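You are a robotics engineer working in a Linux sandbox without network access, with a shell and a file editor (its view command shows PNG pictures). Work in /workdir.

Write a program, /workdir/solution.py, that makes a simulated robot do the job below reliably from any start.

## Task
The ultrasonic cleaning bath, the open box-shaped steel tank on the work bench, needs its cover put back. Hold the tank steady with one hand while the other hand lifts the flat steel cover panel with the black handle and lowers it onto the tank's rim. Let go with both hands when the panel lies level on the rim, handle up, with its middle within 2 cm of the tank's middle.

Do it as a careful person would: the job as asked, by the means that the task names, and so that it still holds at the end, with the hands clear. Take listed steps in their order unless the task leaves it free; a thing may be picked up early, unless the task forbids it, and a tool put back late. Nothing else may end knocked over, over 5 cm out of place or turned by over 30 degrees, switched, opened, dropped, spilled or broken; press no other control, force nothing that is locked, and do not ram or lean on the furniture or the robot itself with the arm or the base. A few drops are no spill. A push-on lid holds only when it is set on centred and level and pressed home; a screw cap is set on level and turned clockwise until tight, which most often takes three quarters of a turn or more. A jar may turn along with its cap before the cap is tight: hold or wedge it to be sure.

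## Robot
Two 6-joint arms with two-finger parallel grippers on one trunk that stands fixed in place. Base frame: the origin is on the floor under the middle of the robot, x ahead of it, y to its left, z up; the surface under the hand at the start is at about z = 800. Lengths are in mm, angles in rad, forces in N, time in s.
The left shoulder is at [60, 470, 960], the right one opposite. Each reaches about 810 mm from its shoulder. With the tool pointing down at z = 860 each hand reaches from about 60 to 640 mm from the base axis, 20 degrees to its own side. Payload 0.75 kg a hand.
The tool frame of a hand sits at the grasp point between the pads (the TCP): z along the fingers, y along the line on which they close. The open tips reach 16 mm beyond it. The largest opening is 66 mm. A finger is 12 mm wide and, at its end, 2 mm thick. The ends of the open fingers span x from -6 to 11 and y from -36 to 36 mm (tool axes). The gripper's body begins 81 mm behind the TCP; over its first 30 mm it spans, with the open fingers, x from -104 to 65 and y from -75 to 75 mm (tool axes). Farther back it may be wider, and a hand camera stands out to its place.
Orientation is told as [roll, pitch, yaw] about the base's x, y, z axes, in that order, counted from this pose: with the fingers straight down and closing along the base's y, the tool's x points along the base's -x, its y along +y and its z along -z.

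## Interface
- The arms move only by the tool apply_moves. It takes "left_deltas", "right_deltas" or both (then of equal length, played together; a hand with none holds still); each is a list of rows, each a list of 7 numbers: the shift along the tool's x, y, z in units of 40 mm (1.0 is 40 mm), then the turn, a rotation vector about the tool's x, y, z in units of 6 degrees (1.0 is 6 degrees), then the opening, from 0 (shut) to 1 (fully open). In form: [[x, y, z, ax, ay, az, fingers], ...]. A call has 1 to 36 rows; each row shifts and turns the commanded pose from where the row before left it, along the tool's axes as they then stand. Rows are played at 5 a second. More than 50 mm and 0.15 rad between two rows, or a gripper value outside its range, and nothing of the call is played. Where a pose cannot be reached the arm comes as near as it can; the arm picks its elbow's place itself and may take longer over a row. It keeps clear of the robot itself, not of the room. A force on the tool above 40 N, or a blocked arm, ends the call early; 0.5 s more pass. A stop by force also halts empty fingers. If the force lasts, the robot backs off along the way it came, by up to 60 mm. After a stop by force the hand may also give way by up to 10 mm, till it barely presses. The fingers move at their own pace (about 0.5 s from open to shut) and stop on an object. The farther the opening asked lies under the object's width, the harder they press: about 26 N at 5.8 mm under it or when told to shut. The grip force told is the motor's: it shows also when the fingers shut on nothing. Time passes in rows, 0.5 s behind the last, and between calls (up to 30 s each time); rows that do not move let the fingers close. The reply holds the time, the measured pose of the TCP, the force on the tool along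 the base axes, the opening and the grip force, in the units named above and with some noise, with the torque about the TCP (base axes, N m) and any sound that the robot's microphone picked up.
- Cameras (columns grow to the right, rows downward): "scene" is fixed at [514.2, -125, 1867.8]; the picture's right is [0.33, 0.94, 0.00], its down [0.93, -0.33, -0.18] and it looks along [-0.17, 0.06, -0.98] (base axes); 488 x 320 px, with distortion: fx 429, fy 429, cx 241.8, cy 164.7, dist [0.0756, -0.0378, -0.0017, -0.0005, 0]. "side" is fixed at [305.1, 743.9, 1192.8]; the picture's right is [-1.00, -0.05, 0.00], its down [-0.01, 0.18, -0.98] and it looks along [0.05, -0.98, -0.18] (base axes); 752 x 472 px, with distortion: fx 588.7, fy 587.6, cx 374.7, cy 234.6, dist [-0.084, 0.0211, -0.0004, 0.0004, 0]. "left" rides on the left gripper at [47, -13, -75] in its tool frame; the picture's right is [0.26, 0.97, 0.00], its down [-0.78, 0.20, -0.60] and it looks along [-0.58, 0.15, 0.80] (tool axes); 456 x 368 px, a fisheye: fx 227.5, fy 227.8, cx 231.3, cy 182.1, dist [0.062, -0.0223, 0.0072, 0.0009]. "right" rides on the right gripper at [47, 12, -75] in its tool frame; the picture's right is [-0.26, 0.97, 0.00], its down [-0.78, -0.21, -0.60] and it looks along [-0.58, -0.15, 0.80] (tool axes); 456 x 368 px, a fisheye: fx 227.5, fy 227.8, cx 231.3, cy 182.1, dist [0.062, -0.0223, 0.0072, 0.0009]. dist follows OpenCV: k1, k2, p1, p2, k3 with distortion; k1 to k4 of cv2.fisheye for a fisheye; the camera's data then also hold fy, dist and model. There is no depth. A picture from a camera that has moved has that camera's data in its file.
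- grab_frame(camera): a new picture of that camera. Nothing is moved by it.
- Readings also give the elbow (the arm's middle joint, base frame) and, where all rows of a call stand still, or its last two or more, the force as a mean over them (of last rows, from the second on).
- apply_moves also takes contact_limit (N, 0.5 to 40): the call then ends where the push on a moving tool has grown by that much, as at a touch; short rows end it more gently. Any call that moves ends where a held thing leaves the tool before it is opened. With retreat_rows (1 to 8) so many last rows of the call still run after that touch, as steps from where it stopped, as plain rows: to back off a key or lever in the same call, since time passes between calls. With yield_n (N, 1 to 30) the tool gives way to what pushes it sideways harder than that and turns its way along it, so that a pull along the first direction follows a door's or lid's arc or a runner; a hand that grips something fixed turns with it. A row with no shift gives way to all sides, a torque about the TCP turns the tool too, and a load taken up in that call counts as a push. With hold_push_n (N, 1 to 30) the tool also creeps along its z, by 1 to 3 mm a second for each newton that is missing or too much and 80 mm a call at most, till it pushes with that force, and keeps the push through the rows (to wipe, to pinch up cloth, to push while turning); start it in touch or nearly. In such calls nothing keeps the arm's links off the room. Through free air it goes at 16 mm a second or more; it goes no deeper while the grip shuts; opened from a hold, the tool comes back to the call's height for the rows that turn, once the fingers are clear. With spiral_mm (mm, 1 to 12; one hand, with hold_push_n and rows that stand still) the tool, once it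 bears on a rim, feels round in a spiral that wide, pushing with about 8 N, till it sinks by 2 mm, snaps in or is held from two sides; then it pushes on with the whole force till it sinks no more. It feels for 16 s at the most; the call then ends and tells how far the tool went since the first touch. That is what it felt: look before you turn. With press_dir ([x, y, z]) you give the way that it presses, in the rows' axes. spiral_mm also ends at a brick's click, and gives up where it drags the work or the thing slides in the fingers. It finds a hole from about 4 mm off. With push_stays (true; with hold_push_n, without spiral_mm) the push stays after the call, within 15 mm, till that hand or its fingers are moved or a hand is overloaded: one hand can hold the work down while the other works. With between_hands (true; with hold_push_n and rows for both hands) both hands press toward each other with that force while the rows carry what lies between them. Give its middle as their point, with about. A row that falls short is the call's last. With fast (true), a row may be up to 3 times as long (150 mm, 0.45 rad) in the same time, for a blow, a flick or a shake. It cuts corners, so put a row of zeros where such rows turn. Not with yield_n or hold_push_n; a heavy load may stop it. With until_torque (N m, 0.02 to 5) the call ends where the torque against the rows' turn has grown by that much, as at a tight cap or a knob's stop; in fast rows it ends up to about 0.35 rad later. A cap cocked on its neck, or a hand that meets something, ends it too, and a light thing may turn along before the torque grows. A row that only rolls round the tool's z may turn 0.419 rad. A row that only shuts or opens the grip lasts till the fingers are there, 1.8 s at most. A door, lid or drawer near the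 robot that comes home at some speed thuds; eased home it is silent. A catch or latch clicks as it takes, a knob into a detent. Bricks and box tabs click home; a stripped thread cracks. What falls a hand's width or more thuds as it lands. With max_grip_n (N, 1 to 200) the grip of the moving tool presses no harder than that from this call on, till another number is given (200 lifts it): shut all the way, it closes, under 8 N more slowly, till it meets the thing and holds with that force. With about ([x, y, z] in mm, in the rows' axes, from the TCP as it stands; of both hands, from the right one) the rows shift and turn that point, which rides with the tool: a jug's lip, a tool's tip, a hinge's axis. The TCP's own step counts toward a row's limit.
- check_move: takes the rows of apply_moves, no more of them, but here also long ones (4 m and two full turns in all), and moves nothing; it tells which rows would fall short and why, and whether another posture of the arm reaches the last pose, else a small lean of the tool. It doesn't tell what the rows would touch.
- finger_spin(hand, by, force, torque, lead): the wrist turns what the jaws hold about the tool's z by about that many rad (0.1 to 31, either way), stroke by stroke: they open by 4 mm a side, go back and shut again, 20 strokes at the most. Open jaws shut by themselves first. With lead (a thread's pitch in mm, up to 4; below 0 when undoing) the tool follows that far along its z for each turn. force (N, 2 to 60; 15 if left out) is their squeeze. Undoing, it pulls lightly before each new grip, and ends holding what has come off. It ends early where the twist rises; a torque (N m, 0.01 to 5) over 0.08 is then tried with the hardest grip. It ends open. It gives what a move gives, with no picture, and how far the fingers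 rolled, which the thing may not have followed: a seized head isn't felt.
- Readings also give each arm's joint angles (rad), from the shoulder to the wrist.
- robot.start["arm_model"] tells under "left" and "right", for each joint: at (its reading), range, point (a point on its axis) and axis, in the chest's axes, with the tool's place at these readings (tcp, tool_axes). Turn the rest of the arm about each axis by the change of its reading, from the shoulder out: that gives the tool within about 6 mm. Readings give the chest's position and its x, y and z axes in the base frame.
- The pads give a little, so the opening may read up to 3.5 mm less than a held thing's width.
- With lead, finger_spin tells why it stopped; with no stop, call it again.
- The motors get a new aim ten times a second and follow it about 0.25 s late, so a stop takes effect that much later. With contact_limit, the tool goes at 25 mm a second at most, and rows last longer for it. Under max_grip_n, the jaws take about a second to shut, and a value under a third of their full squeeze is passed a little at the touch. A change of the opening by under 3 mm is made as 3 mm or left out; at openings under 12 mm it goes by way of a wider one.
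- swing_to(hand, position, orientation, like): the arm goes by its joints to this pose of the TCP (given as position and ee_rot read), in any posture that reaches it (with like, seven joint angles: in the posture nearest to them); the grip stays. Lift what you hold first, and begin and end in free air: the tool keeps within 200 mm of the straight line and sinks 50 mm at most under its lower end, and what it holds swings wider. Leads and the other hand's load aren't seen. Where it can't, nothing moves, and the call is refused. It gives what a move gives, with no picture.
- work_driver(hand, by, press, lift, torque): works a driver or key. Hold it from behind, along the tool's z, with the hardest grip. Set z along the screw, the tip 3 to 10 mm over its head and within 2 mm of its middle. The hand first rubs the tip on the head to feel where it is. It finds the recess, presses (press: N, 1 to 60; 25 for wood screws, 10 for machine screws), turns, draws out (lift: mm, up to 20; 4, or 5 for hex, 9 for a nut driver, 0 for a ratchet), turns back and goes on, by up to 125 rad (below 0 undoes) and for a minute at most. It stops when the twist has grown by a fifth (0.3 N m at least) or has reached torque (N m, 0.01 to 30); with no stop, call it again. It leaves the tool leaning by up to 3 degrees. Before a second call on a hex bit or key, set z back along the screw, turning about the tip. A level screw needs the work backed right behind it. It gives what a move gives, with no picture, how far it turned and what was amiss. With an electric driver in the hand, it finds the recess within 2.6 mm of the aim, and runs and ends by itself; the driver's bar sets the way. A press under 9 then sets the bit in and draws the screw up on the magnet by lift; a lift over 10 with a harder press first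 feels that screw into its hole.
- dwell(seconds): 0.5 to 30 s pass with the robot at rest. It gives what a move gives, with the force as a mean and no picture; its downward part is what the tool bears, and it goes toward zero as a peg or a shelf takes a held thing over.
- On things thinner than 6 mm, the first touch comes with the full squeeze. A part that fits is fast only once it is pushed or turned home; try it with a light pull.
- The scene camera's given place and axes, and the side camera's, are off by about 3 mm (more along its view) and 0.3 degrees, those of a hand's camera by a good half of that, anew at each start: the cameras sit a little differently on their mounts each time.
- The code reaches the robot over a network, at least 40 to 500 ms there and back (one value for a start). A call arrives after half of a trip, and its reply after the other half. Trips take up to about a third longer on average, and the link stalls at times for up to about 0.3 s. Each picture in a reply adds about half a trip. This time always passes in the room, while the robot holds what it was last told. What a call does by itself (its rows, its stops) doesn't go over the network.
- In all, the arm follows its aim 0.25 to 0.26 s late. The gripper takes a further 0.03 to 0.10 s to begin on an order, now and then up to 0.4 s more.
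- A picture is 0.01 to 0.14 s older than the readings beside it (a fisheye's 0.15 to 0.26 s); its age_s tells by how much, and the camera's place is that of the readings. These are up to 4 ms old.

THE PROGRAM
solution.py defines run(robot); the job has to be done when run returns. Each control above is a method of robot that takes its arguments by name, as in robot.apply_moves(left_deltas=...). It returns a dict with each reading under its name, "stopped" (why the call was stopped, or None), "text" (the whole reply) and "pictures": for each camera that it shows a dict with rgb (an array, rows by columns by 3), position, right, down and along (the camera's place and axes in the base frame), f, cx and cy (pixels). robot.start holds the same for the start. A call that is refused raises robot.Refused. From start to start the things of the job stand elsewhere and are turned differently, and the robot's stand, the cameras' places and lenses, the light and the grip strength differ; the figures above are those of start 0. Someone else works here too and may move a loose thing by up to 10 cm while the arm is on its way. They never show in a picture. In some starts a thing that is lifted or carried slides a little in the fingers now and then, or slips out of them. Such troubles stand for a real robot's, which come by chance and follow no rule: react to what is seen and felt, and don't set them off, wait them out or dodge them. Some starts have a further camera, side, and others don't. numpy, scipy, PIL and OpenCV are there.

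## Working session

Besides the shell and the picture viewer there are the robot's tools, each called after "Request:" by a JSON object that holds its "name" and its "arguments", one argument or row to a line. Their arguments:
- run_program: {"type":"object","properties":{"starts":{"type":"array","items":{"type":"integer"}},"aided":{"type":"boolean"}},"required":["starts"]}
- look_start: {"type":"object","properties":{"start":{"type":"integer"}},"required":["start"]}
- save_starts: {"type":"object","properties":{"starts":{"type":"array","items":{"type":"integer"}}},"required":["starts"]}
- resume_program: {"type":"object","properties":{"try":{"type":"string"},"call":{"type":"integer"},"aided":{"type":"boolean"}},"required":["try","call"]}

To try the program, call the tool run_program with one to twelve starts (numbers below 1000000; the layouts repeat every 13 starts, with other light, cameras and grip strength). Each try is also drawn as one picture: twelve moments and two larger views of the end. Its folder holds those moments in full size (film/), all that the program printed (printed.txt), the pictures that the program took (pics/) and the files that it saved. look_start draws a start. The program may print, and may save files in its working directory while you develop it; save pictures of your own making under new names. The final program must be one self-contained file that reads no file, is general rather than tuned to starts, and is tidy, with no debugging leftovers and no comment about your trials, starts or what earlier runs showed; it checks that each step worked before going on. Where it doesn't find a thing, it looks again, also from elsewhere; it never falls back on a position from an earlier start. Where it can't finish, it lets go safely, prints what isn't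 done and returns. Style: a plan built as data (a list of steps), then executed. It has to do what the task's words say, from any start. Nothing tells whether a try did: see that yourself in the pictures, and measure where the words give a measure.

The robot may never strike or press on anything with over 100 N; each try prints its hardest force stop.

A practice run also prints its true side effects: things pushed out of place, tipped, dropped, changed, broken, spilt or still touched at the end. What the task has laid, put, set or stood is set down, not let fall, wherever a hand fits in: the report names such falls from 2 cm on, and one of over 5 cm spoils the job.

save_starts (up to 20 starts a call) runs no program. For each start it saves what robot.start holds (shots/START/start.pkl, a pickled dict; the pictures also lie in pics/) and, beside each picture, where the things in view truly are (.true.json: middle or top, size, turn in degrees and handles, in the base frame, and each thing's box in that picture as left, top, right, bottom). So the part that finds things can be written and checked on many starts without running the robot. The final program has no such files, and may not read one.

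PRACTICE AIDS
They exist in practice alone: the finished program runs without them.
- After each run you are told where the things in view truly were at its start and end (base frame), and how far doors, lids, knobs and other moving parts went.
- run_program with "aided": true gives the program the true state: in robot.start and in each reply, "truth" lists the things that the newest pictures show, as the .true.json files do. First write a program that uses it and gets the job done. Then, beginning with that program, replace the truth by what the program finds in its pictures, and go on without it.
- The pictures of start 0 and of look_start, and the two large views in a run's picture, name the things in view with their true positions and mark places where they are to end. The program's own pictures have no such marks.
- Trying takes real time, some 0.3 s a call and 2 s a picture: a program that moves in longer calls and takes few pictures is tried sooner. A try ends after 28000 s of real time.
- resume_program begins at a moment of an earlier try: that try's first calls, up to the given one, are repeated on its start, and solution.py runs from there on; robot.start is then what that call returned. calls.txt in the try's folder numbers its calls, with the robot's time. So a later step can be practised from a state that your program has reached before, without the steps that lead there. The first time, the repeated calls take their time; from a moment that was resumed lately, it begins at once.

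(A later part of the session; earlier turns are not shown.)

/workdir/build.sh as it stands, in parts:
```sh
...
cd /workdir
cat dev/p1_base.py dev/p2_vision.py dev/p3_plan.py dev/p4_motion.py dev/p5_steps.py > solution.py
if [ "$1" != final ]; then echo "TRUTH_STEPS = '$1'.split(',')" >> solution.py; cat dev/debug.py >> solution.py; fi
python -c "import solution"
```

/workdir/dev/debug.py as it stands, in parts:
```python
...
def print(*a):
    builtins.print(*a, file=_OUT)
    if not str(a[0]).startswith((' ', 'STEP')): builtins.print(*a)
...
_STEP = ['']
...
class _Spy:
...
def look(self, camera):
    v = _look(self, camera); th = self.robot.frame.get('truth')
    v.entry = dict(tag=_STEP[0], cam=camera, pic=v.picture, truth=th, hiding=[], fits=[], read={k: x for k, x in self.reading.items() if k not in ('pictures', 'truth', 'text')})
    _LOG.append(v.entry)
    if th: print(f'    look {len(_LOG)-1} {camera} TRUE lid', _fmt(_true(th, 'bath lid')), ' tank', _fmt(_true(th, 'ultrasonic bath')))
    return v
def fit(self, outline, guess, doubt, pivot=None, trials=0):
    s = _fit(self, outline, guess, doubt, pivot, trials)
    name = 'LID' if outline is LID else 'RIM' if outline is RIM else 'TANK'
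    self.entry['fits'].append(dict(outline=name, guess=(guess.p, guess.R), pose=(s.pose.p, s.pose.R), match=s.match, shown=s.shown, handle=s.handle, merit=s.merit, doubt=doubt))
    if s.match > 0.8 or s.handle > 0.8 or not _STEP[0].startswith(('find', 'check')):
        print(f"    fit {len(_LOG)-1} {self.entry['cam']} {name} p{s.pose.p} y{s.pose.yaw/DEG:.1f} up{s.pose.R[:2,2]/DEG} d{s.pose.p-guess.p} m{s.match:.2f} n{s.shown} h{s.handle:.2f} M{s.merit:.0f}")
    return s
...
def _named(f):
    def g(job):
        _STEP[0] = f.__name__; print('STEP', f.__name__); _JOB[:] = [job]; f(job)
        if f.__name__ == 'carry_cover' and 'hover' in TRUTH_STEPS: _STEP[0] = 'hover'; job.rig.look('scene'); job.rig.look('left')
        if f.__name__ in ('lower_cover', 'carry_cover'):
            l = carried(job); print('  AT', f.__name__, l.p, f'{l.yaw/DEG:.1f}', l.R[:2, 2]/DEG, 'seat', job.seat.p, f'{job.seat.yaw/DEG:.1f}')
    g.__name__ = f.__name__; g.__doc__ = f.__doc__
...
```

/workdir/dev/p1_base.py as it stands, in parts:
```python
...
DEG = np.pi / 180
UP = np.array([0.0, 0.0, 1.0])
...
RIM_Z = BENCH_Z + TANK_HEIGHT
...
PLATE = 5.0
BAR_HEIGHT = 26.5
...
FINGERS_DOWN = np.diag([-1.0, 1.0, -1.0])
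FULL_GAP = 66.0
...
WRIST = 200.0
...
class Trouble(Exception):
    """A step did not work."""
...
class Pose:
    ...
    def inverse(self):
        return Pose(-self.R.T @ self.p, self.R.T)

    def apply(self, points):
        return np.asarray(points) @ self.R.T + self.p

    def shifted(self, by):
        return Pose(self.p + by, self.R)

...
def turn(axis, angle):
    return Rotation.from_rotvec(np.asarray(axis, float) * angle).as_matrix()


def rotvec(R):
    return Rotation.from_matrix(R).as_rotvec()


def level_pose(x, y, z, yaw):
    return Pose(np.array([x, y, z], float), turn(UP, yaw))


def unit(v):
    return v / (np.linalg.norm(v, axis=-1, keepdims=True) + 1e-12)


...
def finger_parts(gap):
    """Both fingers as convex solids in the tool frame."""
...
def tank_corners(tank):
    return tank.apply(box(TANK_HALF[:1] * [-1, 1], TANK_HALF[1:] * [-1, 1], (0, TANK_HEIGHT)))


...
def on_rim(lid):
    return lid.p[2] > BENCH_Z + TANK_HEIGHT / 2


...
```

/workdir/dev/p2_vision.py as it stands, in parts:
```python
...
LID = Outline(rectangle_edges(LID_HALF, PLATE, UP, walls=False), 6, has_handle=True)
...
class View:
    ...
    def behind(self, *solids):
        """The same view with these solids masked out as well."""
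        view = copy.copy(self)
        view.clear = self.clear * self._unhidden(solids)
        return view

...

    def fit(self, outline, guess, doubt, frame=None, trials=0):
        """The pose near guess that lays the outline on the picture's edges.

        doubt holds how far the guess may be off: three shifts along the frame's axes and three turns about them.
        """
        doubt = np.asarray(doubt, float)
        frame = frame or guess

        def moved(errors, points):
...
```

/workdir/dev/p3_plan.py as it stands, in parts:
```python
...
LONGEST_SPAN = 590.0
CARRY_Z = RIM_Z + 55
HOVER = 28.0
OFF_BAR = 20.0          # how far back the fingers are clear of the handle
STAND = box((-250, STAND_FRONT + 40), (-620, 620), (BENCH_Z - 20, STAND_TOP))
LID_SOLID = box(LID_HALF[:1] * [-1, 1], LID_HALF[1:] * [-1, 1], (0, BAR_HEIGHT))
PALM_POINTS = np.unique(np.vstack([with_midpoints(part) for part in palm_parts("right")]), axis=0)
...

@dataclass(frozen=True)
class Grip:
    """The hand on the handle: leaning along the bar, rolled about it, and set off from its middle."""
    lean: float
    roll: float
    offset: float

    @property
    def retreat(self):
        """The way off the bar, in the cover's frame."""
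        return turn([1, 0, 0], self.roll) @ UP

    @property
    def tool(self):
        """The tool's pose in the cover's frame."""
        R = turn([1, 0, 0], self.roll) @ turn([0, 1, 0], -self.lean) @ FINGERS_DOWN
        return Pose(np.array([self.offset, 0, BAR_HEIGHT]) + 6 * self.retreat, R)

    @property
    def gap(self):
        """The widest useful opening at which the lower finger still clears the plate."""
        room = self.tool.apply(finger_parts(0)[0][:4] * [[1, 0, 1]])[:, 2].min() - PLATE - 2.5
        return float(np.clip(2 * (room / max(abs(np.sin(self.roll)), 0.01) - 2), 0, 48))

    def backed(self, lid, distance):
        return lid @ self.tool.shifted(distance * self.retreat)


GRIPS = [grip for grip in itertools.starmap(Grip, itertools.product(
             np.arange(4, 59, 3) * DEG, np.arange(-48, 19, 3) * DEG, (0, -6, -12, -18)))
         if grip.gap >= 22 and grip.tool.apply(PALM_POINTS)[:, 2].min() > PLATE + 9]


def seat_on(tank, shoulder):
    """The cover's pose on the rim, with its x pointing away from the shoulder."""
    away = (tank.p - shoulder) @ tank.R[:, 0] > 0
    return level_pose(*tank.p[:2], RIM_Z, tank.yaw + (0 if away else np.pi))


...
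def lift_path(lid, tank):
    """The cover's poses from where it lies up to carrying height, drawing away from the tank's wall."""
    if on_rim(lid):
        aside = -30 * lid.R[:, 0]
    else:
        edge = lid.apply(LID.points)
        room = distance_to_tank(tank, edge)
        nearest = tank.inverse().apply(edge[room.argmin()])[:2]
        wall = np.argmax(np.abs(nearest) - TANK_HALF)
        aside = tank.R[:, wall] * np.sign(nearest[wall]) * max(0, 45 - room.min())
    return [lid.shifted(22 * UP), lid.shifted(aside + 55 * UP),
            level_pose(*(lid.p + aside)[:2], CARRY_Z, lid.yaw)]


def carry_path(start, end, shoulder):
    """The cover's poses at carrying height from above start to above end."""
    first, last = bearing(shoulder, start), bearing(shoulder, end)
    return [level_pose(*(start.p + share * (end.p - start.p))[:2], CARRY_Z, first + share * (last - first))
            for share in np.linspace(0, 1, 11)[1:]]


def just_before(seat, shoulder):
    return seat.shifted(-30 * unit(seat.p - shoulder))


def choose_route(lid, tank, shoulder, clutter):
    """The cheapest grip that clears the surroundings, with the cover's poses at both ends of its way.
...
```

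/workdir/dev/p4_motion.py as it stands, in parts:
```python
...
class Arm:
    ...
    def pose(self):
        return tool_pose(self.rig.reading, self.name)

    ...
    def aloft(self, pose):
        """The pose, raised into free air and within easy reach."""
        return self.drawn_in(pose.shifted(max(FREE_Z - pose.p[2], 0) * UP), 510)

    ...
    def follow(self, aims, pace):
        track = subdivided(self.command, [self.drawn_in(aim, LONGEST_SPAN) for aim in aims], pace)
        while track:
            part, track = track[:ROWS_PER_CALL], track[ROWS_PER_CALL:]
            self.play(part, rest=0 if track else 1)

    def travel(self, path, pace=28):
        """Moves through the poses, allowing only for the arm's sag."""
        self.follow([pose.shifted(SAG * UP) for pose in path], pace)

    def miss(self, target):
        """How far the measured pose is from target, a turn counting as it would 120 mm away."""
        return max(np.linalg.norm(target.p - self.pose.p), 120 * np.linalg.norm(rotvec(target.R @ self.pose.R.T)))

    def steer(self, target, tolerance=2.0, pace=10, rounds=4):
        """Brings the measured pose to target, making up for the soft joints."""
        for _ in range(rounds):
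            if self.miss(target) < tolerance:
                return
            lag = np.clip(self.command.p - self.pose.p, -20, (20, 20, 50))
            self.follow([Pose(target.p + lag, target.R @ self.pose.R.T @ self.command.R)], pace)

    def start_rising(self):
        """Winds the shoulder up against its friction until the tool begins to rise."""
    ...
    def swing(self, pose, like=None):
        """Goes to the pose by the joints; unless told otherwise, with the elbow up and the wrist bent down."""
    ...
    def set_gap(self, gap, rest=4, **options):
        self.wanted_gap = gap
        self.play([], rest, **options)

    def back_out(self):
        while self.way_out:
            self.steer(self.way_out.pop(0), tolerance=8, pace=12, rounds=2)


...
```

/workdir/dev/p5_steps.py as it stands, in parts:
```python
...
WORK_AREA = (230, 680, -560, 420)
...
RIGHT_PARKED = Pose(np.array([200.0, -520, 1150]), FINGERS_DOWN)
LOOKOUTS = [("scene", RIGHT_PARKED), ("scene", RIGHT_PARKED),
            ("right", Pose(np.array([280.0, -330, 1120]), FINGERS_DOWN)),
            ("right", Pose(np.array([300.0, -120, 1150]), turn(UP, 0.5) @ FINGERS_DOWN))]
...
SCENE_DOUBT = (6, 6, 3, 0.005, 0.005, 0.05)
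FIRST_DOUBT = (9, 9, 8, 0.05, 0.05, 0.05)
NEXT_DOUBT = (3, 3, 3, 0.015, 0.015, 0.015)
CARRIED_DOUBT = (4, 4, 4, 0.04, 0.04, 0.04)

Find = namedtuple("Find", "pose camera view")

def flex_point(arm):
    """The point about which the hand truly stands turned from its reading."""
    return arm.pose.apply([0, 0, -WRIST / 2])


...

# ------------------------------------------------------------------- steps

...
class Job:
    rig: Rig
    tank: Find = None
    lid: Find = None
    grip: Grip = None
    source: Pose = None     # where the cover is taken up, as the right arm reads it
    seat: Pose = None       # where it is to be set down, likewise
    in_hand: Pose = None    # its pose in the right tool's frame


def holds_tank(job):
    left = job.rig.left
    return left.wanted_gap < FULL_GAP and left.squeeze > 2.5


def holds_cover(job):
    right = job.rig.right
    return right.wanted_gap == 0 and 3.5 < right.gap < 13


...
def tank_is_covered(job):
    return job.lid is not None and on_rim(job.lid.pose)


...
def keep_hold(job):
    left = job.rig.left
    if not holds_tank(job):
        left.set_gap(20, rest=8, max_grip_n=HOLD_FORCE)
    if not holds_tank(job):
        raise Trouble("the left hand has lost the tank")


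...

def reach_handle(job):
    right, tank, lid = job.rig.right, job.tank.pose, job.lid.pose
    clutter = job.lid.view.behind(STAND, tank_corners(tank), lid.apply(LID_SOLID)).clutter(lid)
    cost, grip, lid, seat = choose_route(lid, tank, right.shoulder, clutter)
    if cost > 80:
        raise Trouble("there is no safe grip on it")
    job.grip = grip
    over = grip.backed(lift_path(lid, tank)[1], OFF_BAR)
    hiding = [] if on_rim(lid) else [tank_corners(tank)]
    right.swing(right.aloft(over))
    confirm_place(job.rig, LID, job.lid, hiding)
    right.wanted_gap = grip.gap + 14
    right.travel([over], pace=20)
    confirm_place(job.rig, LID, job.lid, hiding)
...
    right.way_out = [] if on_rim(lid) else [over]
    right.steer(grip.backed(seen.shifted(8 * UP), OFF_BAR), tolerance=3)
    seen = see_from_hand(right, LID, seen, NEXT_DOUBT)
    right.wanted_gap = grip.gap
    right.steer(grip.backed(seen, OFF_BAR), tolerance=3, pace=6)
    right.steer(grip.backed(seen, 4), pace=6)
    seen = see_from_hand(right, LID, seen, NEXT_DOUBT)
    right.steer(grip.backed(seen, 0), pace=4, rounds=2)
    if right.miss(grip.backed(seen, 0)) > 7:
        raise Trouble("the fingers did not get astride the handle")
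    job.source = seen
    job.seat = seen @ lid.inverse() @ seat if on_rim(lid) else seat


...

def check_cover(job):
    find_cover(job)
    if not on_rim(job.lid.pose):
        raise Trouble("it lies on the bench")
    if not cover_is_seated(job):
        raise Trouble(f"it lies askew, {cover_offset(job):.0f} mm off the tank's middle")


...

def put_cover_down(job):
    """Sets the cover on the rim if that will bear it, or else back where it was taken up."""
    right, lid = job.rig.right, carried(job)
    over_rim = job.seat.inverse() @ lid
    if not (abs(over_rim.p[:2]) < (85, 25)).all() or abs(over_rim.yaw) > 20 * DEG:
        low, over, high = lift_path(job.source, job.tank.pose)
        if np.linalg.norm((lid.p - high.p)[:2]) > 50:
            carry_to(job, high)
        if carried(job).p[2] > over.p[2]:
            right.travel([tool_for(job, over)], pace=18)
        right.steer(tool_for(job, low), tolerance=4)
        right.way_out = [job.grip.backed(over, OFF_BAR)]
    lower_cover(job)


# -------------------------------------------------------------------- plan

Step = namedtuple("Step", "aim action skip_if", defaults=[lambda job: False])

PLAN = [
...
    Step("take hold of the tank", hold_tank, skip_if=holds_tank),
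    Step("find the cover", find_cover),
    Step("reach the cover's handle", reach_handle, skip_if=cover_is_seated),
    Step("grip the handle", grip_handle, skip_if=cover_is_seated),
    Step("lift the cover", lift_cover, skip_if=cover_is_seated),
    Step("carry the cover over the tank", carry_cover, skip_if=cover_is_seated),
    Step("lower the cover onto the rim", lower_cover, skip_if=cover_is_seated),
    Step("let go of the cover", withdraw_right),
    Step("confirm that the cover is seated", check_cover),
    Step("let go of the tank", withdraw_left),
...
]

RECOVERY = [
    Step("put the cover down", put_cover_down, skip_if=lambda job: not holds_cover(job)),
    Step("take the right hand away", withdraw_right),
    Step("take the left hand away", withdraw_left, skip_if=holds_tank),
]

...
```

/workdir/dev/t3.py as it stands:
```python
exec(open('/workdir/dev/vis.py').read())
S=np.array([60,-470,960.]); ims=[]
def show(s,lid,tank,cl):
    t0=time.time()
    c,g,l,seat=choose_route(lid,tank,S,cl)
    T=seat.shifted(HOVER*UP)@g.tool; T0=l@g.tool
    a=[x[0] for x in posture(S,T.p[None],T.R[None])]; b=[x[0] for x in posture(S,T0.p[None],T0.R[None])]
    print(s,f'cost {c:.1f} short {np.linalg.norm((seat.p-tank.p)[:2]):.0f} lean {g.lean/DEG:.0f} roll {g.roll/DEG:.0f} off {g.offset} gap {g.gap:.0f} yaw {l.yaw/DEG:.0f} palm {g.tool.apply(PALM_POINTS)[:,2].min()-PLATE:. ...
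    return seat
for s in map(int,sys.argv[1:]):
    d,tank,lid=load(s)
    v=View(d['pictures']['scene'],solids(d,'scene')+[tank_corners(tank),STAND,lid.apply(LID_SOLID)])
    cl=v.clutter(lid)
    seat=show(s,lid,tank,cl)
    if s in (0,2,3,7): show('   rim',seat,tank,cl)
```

View /workdir/pics/m.png

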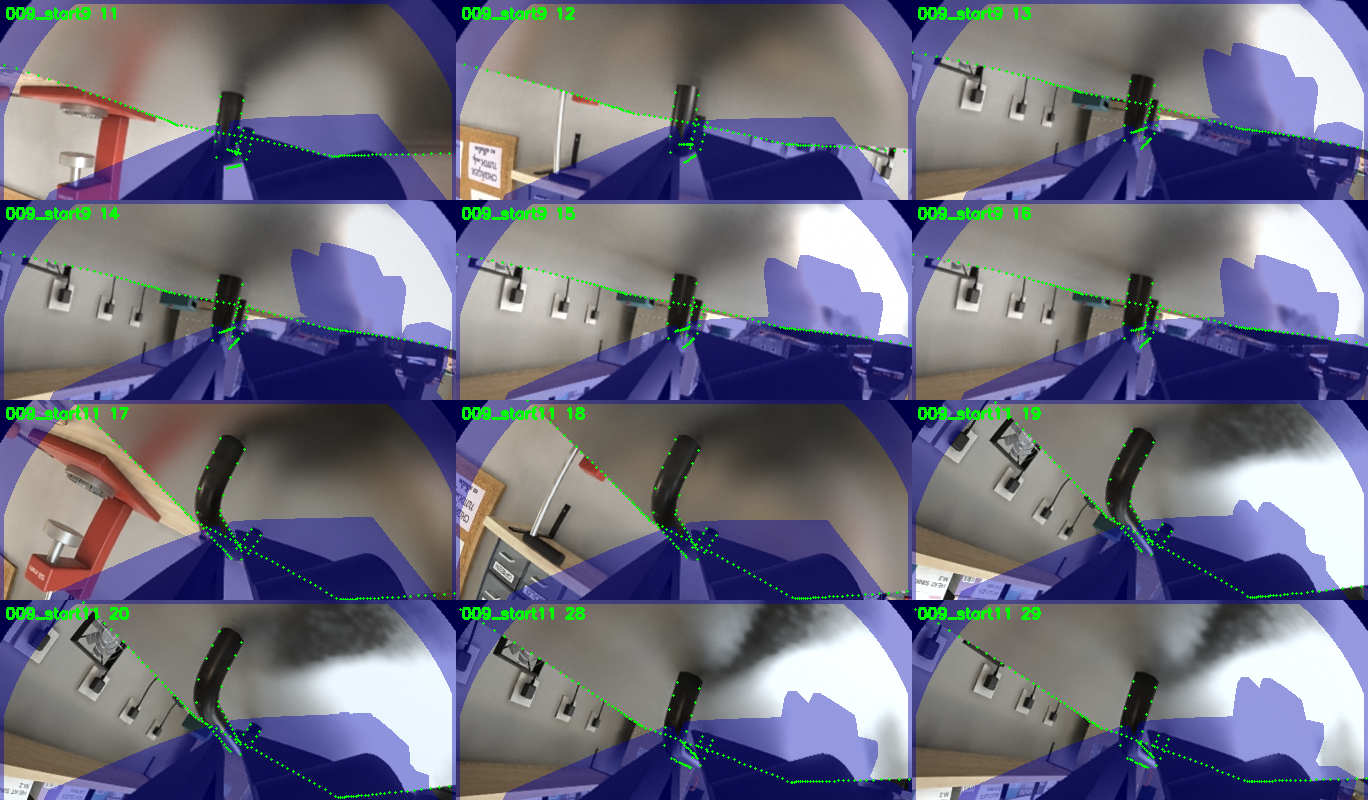

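```bash
cd /workdir && python - <<'EOF'
p='dev/p3_plan.py'; s=open(p).read()
a=s.index('@dataclass(frozen=True)\nclass Grip'); b=s.index('def seat_on')
s=s[:a]+'''class Grip:
    """The hand on the handle: leaning along the bar, rolled about it, and set off from its middle.

    The fingertips go down to just above the plate, so that the bar can slide far before it is lost.
    """

    def __init__(self, lean, roll, offset):
        self.lean, self.roll, self.offset = lean, roll, offset
        # Both in the cover's frame. The bar's y is the line of closing, its z the way off it.
        self.bar = Pose(np.array([offset, 0, BAR_HEIGHT]), turn([1, 0, 0], roll))
        self.retreat = self.bar.R[:, 2]
        tool = self.bar @ Pose(np.zeros(3), turn([0, 1, 0], -lean) @ FINGERS_DOWN)
        lowest = tool.apply(np.vstack(finger_parts(NARROW_GAP)))[:, 2].min()
        self.tool = tool.shifted((PLATE + 1 - lowest) / self.retreat[2] * self.retreat)

    def backed(self, lid, distance):
        """The tool's pose that far back from the grip."""
        return lid @ self.tool.shifted(distance * self.retreat)

    def gap(self, distance):
        """The widest useful opening at which, that far back, the lower finger still clears the plate."""
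        return min(NARROW_GAP + 2 * distance / np.tan(max(abs(self.roll), 0.3)), 56.0)


GRIPS = [grip for grip in itertools.starmap(Grip, itertools.product(
             np.arange(4, 59, 3) * DEG, np.arange(-42, 19, 3) * DEG, (0, -6, -12, -18)))
         if grip.tool.apply(PALM_POINTS)[:, 2].min() > PLATE + 4]


'''+s[b:]
s=s.replace("CARRY_Z = RIM_Z + 55","CARRY_Z = RIM_Z + 65")
s=s.replace("OFF_BAR = 20.0          # how far back the fingers are clear of the handle","OFF_BAR = 25.0          # how far back the fingers are clear of the handle\nNARROW_GAP = 14.0")
s=s.replace("return seat.shifted(-30 * unit(seat.p - shoulder))","return seat.shifted(-35 * unit(seat.p - shoulder))")
s=s.replace("return [lid.shifted(22 * UP), lid.shifted","return [lid.shifted(HOVER * UP), lid.shifted")
open(p,'w').write(s)

p='dev/p5_steps.py'; s=open(p).read()
s=s.replace("CARRIED_DOUBT = (4, 4, 4, 0.04, 0.04, 0.04)","SLIDE_DOUBT = (3, 1, 4, 0.04, 0.07, 0.012)")
a=s.index('def flex_point'); b=s.index('# ------------------------------------------------------------------- steps')
s=s[:a]+'''def flex_frame(arm):
    """The frame about which the hand truly stands turned from its reading."""
    return Pose(arm.pose.apply([0, 0, -WRIST / 2]), np.eye(3))


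def levelled(pose, pivot, z):
    """Where a thing that lies level at height z is, if a camera that is turned about pivot shows it at pose."""
    R = turn(unit(np.cross(pose.R[:, 2], UP)), pose.tilt)
    return level_pose(*(pivot + R @ (pose.p - pivot))[:2], z, Pose(pose.p, R @ pose.R).yaw)


def search(rig, outline, places):
    """Looks for a thing from one lookout after another. A place is a height and the solids that may hide it there."""
    for camera, lookout in LOOKOUTS:
        if rig.right.miss(lookout) > 20:
            rig.right.travel([lookout], pace=35)
        whole = rig.look(camera)
        finds = []
        for z, solids in places:
            view = whole.behind(*solids)
            for guess in view.search(outline, z, WORK_AREA):
                frame, doubt, trials = (guess, SCENE_DOUBT, 0) if camera == "scene" else (flex_frame(rig.right), FIRST_DOUBT, 2000)
                seen = view.fit(outline, guess, doubt, frame, trials)
                sure = seen.match > 0.6 and seen.handle > 0.8 if outline.has_handle else seen.match > 0.8
                if sure and seen.shown >= 60:
                    finds.append((seen.merit, Find(levelled(seen.pose, frame.p, z), camera, view)))
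        if finds:
            return max(finds, key=lambda pair: pair[0])[1]
    raise Trouble("it is not in sight")


def confirm_place(rig, outline, find, solids=()):
    """Makes sure that what the scene camera found has not been moved since."""
    if find.camera != "scene":
        return
    view = rig.look("scene").behind(*solids)
    there, *rivals = (view.fit(outline, guess, SCENE_DOUBT)
                      for guess in [find.pose, *view.search(outline, find.pose.p[2], WORK_AREA)])
    outdone = any(rival.shown >= 60 and rival.match > there.match + 0.15 for rival in rivals)
    if there.shown >= 40 and (outdone or np.linalg.norm((there.pose.p - find.pose.p)[:2]) > 9):
        raise Trouble("it has been moved")


def see_from_hand(arm, outline, guess, doubt, least=0.4, frame=None):
    """The thing's pose in the frame of that arm's readings."""
    for _ in range(2):
        seen = arm.rig.look(arm.name).fit(outline, guess, doubt, frame or flex_frame(arm), trials=4000)
        if seen.match >= least and (seen.handle >= least - 0.15 or not outline.has_handle):
            return seen.pose
        doubt = 1.5 * np.array(doubt)
    raise Trouble("the hand's camera does not show it where it should be")


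'''+s[b:]
a=s.index('def reach_handle'); b=s.index('def check_cover')
s=s[:a]+'''def reach_cover(job):
    """Chooses the grip and brings the open hand over the handle."""
    right, tank, lid = job.rig.right, job.tank.pose, job.lid.pose
    clutter = job.lid.view.behind(STAND, tank_corners(tank), lid.apply(LID_SOLID)).clutter(lid)
    job.route = choose_route(lid, tank, right.shoulder, clutter)
    if job.route.cost > 80:
        raise Trouble("there is no safe grip on it")
    over = job.route.grip.backed(lift_path(job.route.lid, tank)[1], OFF_BAR)
    hiding = [] if on_rim(lid) else [tank_corners(tank)]
    right.swing(right.aloft(over))
    confirm_place(job.rig, LID, job.lid, hiding)
    right.wanted_gap = job.route.grip.gap(OFF_BAR)
    right.travel([over], pace=20)
    confirm_place(job.rig, LID, job.lid, hiding)
    right.way_out = [] if on_rim(lid) else [over]


def straddle_handle(job):
    """Lets the fingers down on both sides of the bar, by the hand's camera."""
    right, (_, grip, lid, seat) = job.rig.right, job.route
    seen = see_from_hand(right, LID, lid, FIRST_DOUBT, least=0.55)
    right.steer(grip.backed(seen.shifted(8 * UP), OFF_BAR), tolerance=3)
    seen = see_from_hand(right, LID, seen, NEXT_DOUBT)
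    right.wanted_gap = grip.gap(7)
    right.steer(grip.backed(seen, OFF_BAR), tolerance=3, pace=6)
    job.at_handle = True
    right.steer(grip.backed(seen, 9), pace=6)
    job.source = see_from_hand(right, LID, seen, NEXT_DOUBT)
    job.seat = job.source @ lid.inverse() @ seat if on_rim(lid) else seat
    right.steer(grip.backed(job.source, 7), pace=4, rounds=2)
    right.set_gap(NARROW_GAP, rest=3)
    right.steer(grip.backed(job.source, 0), pace=4, rounds=2)
    if right.miss(grip.backed(job.source, 0)) > 8:
        raise Trouble("they did not get there")


def grip_handle(job):
    right = job.rig.right
    keep_hold(job)
    right.set_gap(0)
    job.in_hand = right.pose.inverse() @ job.source
    if not holds_cover(job):
        raise Trouble("the fingers missed it")


def carried(job):
    """The cover's pose as the right arm reads it."""
    return job.rig.right.pose @ job.in_hand


def tool_for(job, lid):
    return lid @ job.in_hand.inverse()


def check_carried(job, most_slide=np.inf):
    """Makes sure that both hands still hold, and sees how the cover sits in the fingers."""
    right, grip = job.rig.right, job.route.grip
    if not holds_cover(job):
        raise Trouble("it slipped out of the fingers")
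    keep_hold(job)
    try:
        seen = see_from_hand(right, LID, carried(job), SLIDE_DOUBT, frame=carried(job) @ grip.bar)
        job.in_hand = right.pose.inverse() @ seen
    except Trouble:
        print("The cover is still in the fingers, but their camera does not show how it sits.")
    if (job.in_hand.inverse().p - grip.tool.p) @ grip.retreat > most_slide:
        raise Trouble("it has slid towards the fingertips")


def lift_cover(job):
    right = job.rig.right
    right.start_rising()
    right.steer(tool_for(job, job.source.shifted(HOVER * UP)), tolerance=6, pace=8, rounds=3)
    check_carried(job, most_slide=np.inf if on_rim(job.source) else 8)


def raise_cover(job):
    right = job.rig.right
    _, over, high = lift_path(job.source, job.tank.pose)
    right.way_out = []
    right.steer(tool_for(job, over), tolerance=8, pace=16, rounds=1)
    right.steer(tool_for(job, high), tolerance=8, pace=24, rounds=2)
    check_carried(job, most_slide=11)
    right.steer(tool_for(job, high), tolerance=8, rounds=2)
    if right.miss(tool_for(job, high)) > 15:
        raise Trouble("it did not come up high enough")


def carry_to(job, place):
    right = job.rig.right
    path = carry_path(carried(job), place, right.shoulder)
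    right.travel([tool_for(job, pose.shifted(6 * UP)) for pose in path], pace=28)


def carry_cover(job):
    carry_to(job, just_before(job.seat, job.rig.right.shoulder))
    check_carried(job)


def centre_cover(job):
    right, hover = job.rig.right, job.seat.shifted(HOVER * UP)
    for _ in range(3):
        right.steer(tool_for(job, hover), tolerance=3)
        check_carried(job)
        if right.miss(tool_for(job, hover)) < 5:
            return
    if right.miss(tool_for(job, hover)) > 15:
        raise Trouble("it did not get there")


def lower_cover(job):
    """Lowers the cover until it is borne and the hand sinks no further, then takes the push off."""
    right = job.rig.right
    right.follow([right.pose.shifted(-5 * UP)], pace=5)
    heights = [np.inf, np.inf, right.pose.p[2]]
    while heights[-3] - heights[-1] > 3 or right.command.p[2] > heights[-1] - 9:
        if len(heights) > 20:
            raise Trouble("it met nothing below")
        right.follow([right.command.shifted(-5 * UP)], pace=6)
        heights.append(right.pose.p[2])
    right.follow([right.pose], pace=5)


def leave_handle(job):
    """Opens, and draws the fingers off the bar along their slant, opening wider as they clear the plate."""
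    right, grip = job.rig.right, job.route.grip
    right.set_gap(max(right.wanted_gap, NARROW_GAP + 2))
    start = right.pose
    retreat = start.R @ grip.tool.R.T @ grip.retreat
    right.start_rising()
    for distance in (10, 20, 34):
        right.wanted_gap = max(right.wanted_gap, grip.gap((right.pose.p[2] - start.p[2]) / retreat[2]))
        right.steer(start.shifted(distance * retreat + UP), tolerance=3.5, pace=5)
    job.at_handle = False


def withdraw_right(job):
    right = job.rig.right
    if job.at_handle:
        leave_handle(job)
    right.back_out()
    if right.miss(RIGHT_PARKED) > 20:
        right.steer(right.aloft(right.pose), tolerance=15, pace=18, rounds=2)
        right.swing(RIGHT_PARKED)
    if right.wanted_gap < FULL_GAP:
        right.set_gap(FULL_GAP)


'''+s[b:]
s=s.replace('''    grip: Grip = None
''','''    route: Route = None
    at_handle: bool = False
''')
a=s.index('def put_cover_down'); b=s.index('RECOVERY = [')
s=s[:a]+'''def put_cover_down(job):
    """Sets the cover on the rim if that will bear it, or else back where it was taken up."""
    right, lid = job.rig.right, carried(job)
    over_rim = job.seat.inverse() @ lid
    if (abs(over_rim.p[:2]) > (85, 25)).any() or abs(over_rim.yaw) > 20 * DEG:
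        low, over, high = lift_path(job.source, job.tank.pose)
        if not on_rim(job.source):
            if np.linalg.norm((lid.p - high.p)[:2]) > 50:
                carry_to(job, high)
            if carried(job).p[2] > over.p[2]:
                right.travel([tool_for(job, over)], pace=24)
            right.way_out = [job.route.grip.backed(over, OFF_BAR)]
        right.steer(tool_for(job, low), tolerance=5)
    lower_cover(job)


# -------------------------------------------------------------------- plan

Step = namedtuple("Step", "aim action skip_if", defaults=[lambda job: False])

PLAN = [
    Step("find the tank", find_tank, skip_if=lambda job: holds_tank(job) or tank_is_covered(job)),
    Step("take hold of the tank", hold_tank, skip_if=holds_tank),
    Step("find the cover", find_cover),
    Step("reach over the cover", reach_cover, skip_if=cover_is_seated),
    Step("bring the fingers astride the handle", straddle_handle, skip_if=cover_is_seated),
    Step("grip the handle", grip_handle, skip_if=cover_is_seated),
    Step("lift the cover", lift_cover, skip_if=cover_is_seated),
    Step("raise the cover above the rim", raise_cover, skip_if=tank_is_covered),
    Step("carry the cover to the tank", carry_cover, skip_if=tank_is_covered),
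    Step("bring the cover over its seat", centre_cover, skip_if=cover_is_seated),
    Step("lower the cover onto the rim", lower_cover, skip_if=cover_is_seated),
    Step("let go of the cover", withdraw_right),
    Step("confirm that the cover is seated", check_cover),
    Step("let go of the tank", withdraw_left),
    Step("confirm that the cover has stayed seated", check_result),
]

'''+s[b:]
open(p,'w').write(s)

p='dev/debug.py'; s=open(p).read()
s=s.replace("off {g.offset} gap {g.gap:.0f}","off {g.offset}").replace("pivot=None","frame=None").replace("doubt, pivot, trials","doubt, frame, trials")
s=s.replace("if f.__name__ in ('lower_cover', 'carry_cover'):","if f.__name__ in ('lower_cover', 'centre_cover', 'carry_cover', 'raise_cover', 'lift_cover', 'grip_handle'):")
s=s.replace("""f'{job.seat.yaw/DEG:.1f}')""","""f'{job.seat.yaw/DEG:.1f}', 'SLIDE', *(lambda D: (D.p, rotvec(D.R)/DEG))((job.route.grip.tool.inverse() @ job.route.grip.bar).inverse() @ job.in_hand @ job.route.grip.bar))""")
s=s.replace("if s.match > 0.8 or s.handle > 0.8 or not _STEP[0].startswith(('find', 'check')):","if self.entry['cam'] != 'scene' or s.match > 0.8 or s.handle > 0.8 or (len(self.entry['fits']) == 1 and not _STEP[0].startswith(('find', 'check'))):")
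open(p,'w').write(s)
EOF
sed -i 's/ gap {g.gap:.0f}//' dev/t3.py; ./build.sh none && python dev/t3.py $(seq 0 12) | cut -c1-150
```

```text
0 cost 11.3 short 75 lean 28 roll -18 off -12 yaw 88 palm 52 | hover span 567 bend 1.09 | pick span 252 bend 0.39 q4 1.26 q6 -2.50 tankclr 225  0.2s
   rim cost 2.3 short 0 lean 46 roll -30 off -6 yaw 90 palm 18 | hover span 562 bend 0.65 | pick span 498 bend 0.47 q4 0.54 q6 -1.35 tankclr 31  0.0s
1 cost 2.6 short 0 lean 52 roll -21 off -6 yaw 7 palm 15 | hover span 565 bend 0.71 | pick span 431 bend 0.80 q4 -1.44 q6 1.72 tankclr 32  0.1s
2 cost 1.0 short 0 lean 40 roll -18 off 0 yaw -8 palm 36 | hover span 564 bend 0.91 | pick span 409 bend 0.84 q4 -1.07 q6 1.56 tankclr 58  0.1s
   rim cost 1.0 short 0 lean 40 roll -18 off 0 yaw 90 palm 36 | hover span 564 bend 0.91 | pick span 553 bend 0.82 q4 0.34 q6 -0.97 tankclr 41  0.0s
3 cost 10.2 short 0 lean 58 roll -24 off -18 yaw -3 palm 4 | hover span 579 bend 0.65 | pick span 459 bend 1.20 q4 -1.22 q6 1.80 tankclr 24  0.1s
   rim cost 7.8 short 0 lean 52 roll -33 off -18 yaw 90 palm 7 | hover span 576 bend 0.59 | pick span 568 bend 0.50 q4 0.40 q6 -1.16 tankclr 12  0.0s
4 cost 2.3 short 0 lean 43 roll -36 off 0 yaw -8 palm 12 | hover span 562 bend 0.61 | pick span 425 bend 1.23 q4 -1.00 q6 1.54 tankclr 46  0.1s
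5 cost 1.0 short 0 lean 40 roll -18 off 0 yaw -5 palm 36 | hover span 564 bend 0.91 | pick span 342 bend 0.94 q4 -1.01 q6 1.84 tankclr 66  0.1s
6 cost 9.9 short 75 lean 34 roll -15 off 0 yaw 91 palm 45 | hover span 567 bend 1.05 | pick span 273 bend 0.49 q4 1.34 q6 -2.52 tankclr 195  0.1s
7 cost 7.5 short 0 lean 55 roll -30 off -18 yaw -11 palm 7 | hover span 571 bend 0.64 | pick span 443 bend 1.23 q4 -1.16 q6 1.73 tankclr 29  0.1s
   rim cost 5.1 short 0 lean 46 roll -39 off -12 yaw 90 palm 5 | hover span 572 bend 0.58 | pick span 564 bend 0.50 q4 0.28 q6 -1.17 tankclr 10  0.0s
8 cost 1.0 short 0 lean 40 roll -18 off 0 yaw 8 palm 36 | hover span 564 bend 0.91 | pick span 356 bend 0.76 q4 -1.19 q6 1.68 tankclr 34  0.1s
9 cost 10.6 short 0 lean 58 roll -24 off -18 yaw 6 palm 4 | hover span 579 bend 0.65 | pick span 456 bend 0.97 q4 -1.43 q6 1.75 tankclr 23  0.1s
10 cost 5.1 short 0 lean 46 roll -39 off -12 yaw 13 palm 5 | hover span 572 bend 0.58 | pick span 391 bend 1.04 q4 -1.31 q6 1.54 tankclr 45  0.1s
11 cost 7.8 short 0 lean 52 roll -33 off -18 yaw 15 palm 7 | hover span 576 bend 0.59 | pick span 442 bend 0.89 q4 -1.47 q6 1.54 tankclr 44  0.1s
12 cost 8.8 short 0 lean 55 roll -6 off -12 yaw -71 palm 11 | hover span 576 bend 0.90 | pick span 423 bend 1.48 q4 -0.70 q6 2.46 tankclr 58  0.1s
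```

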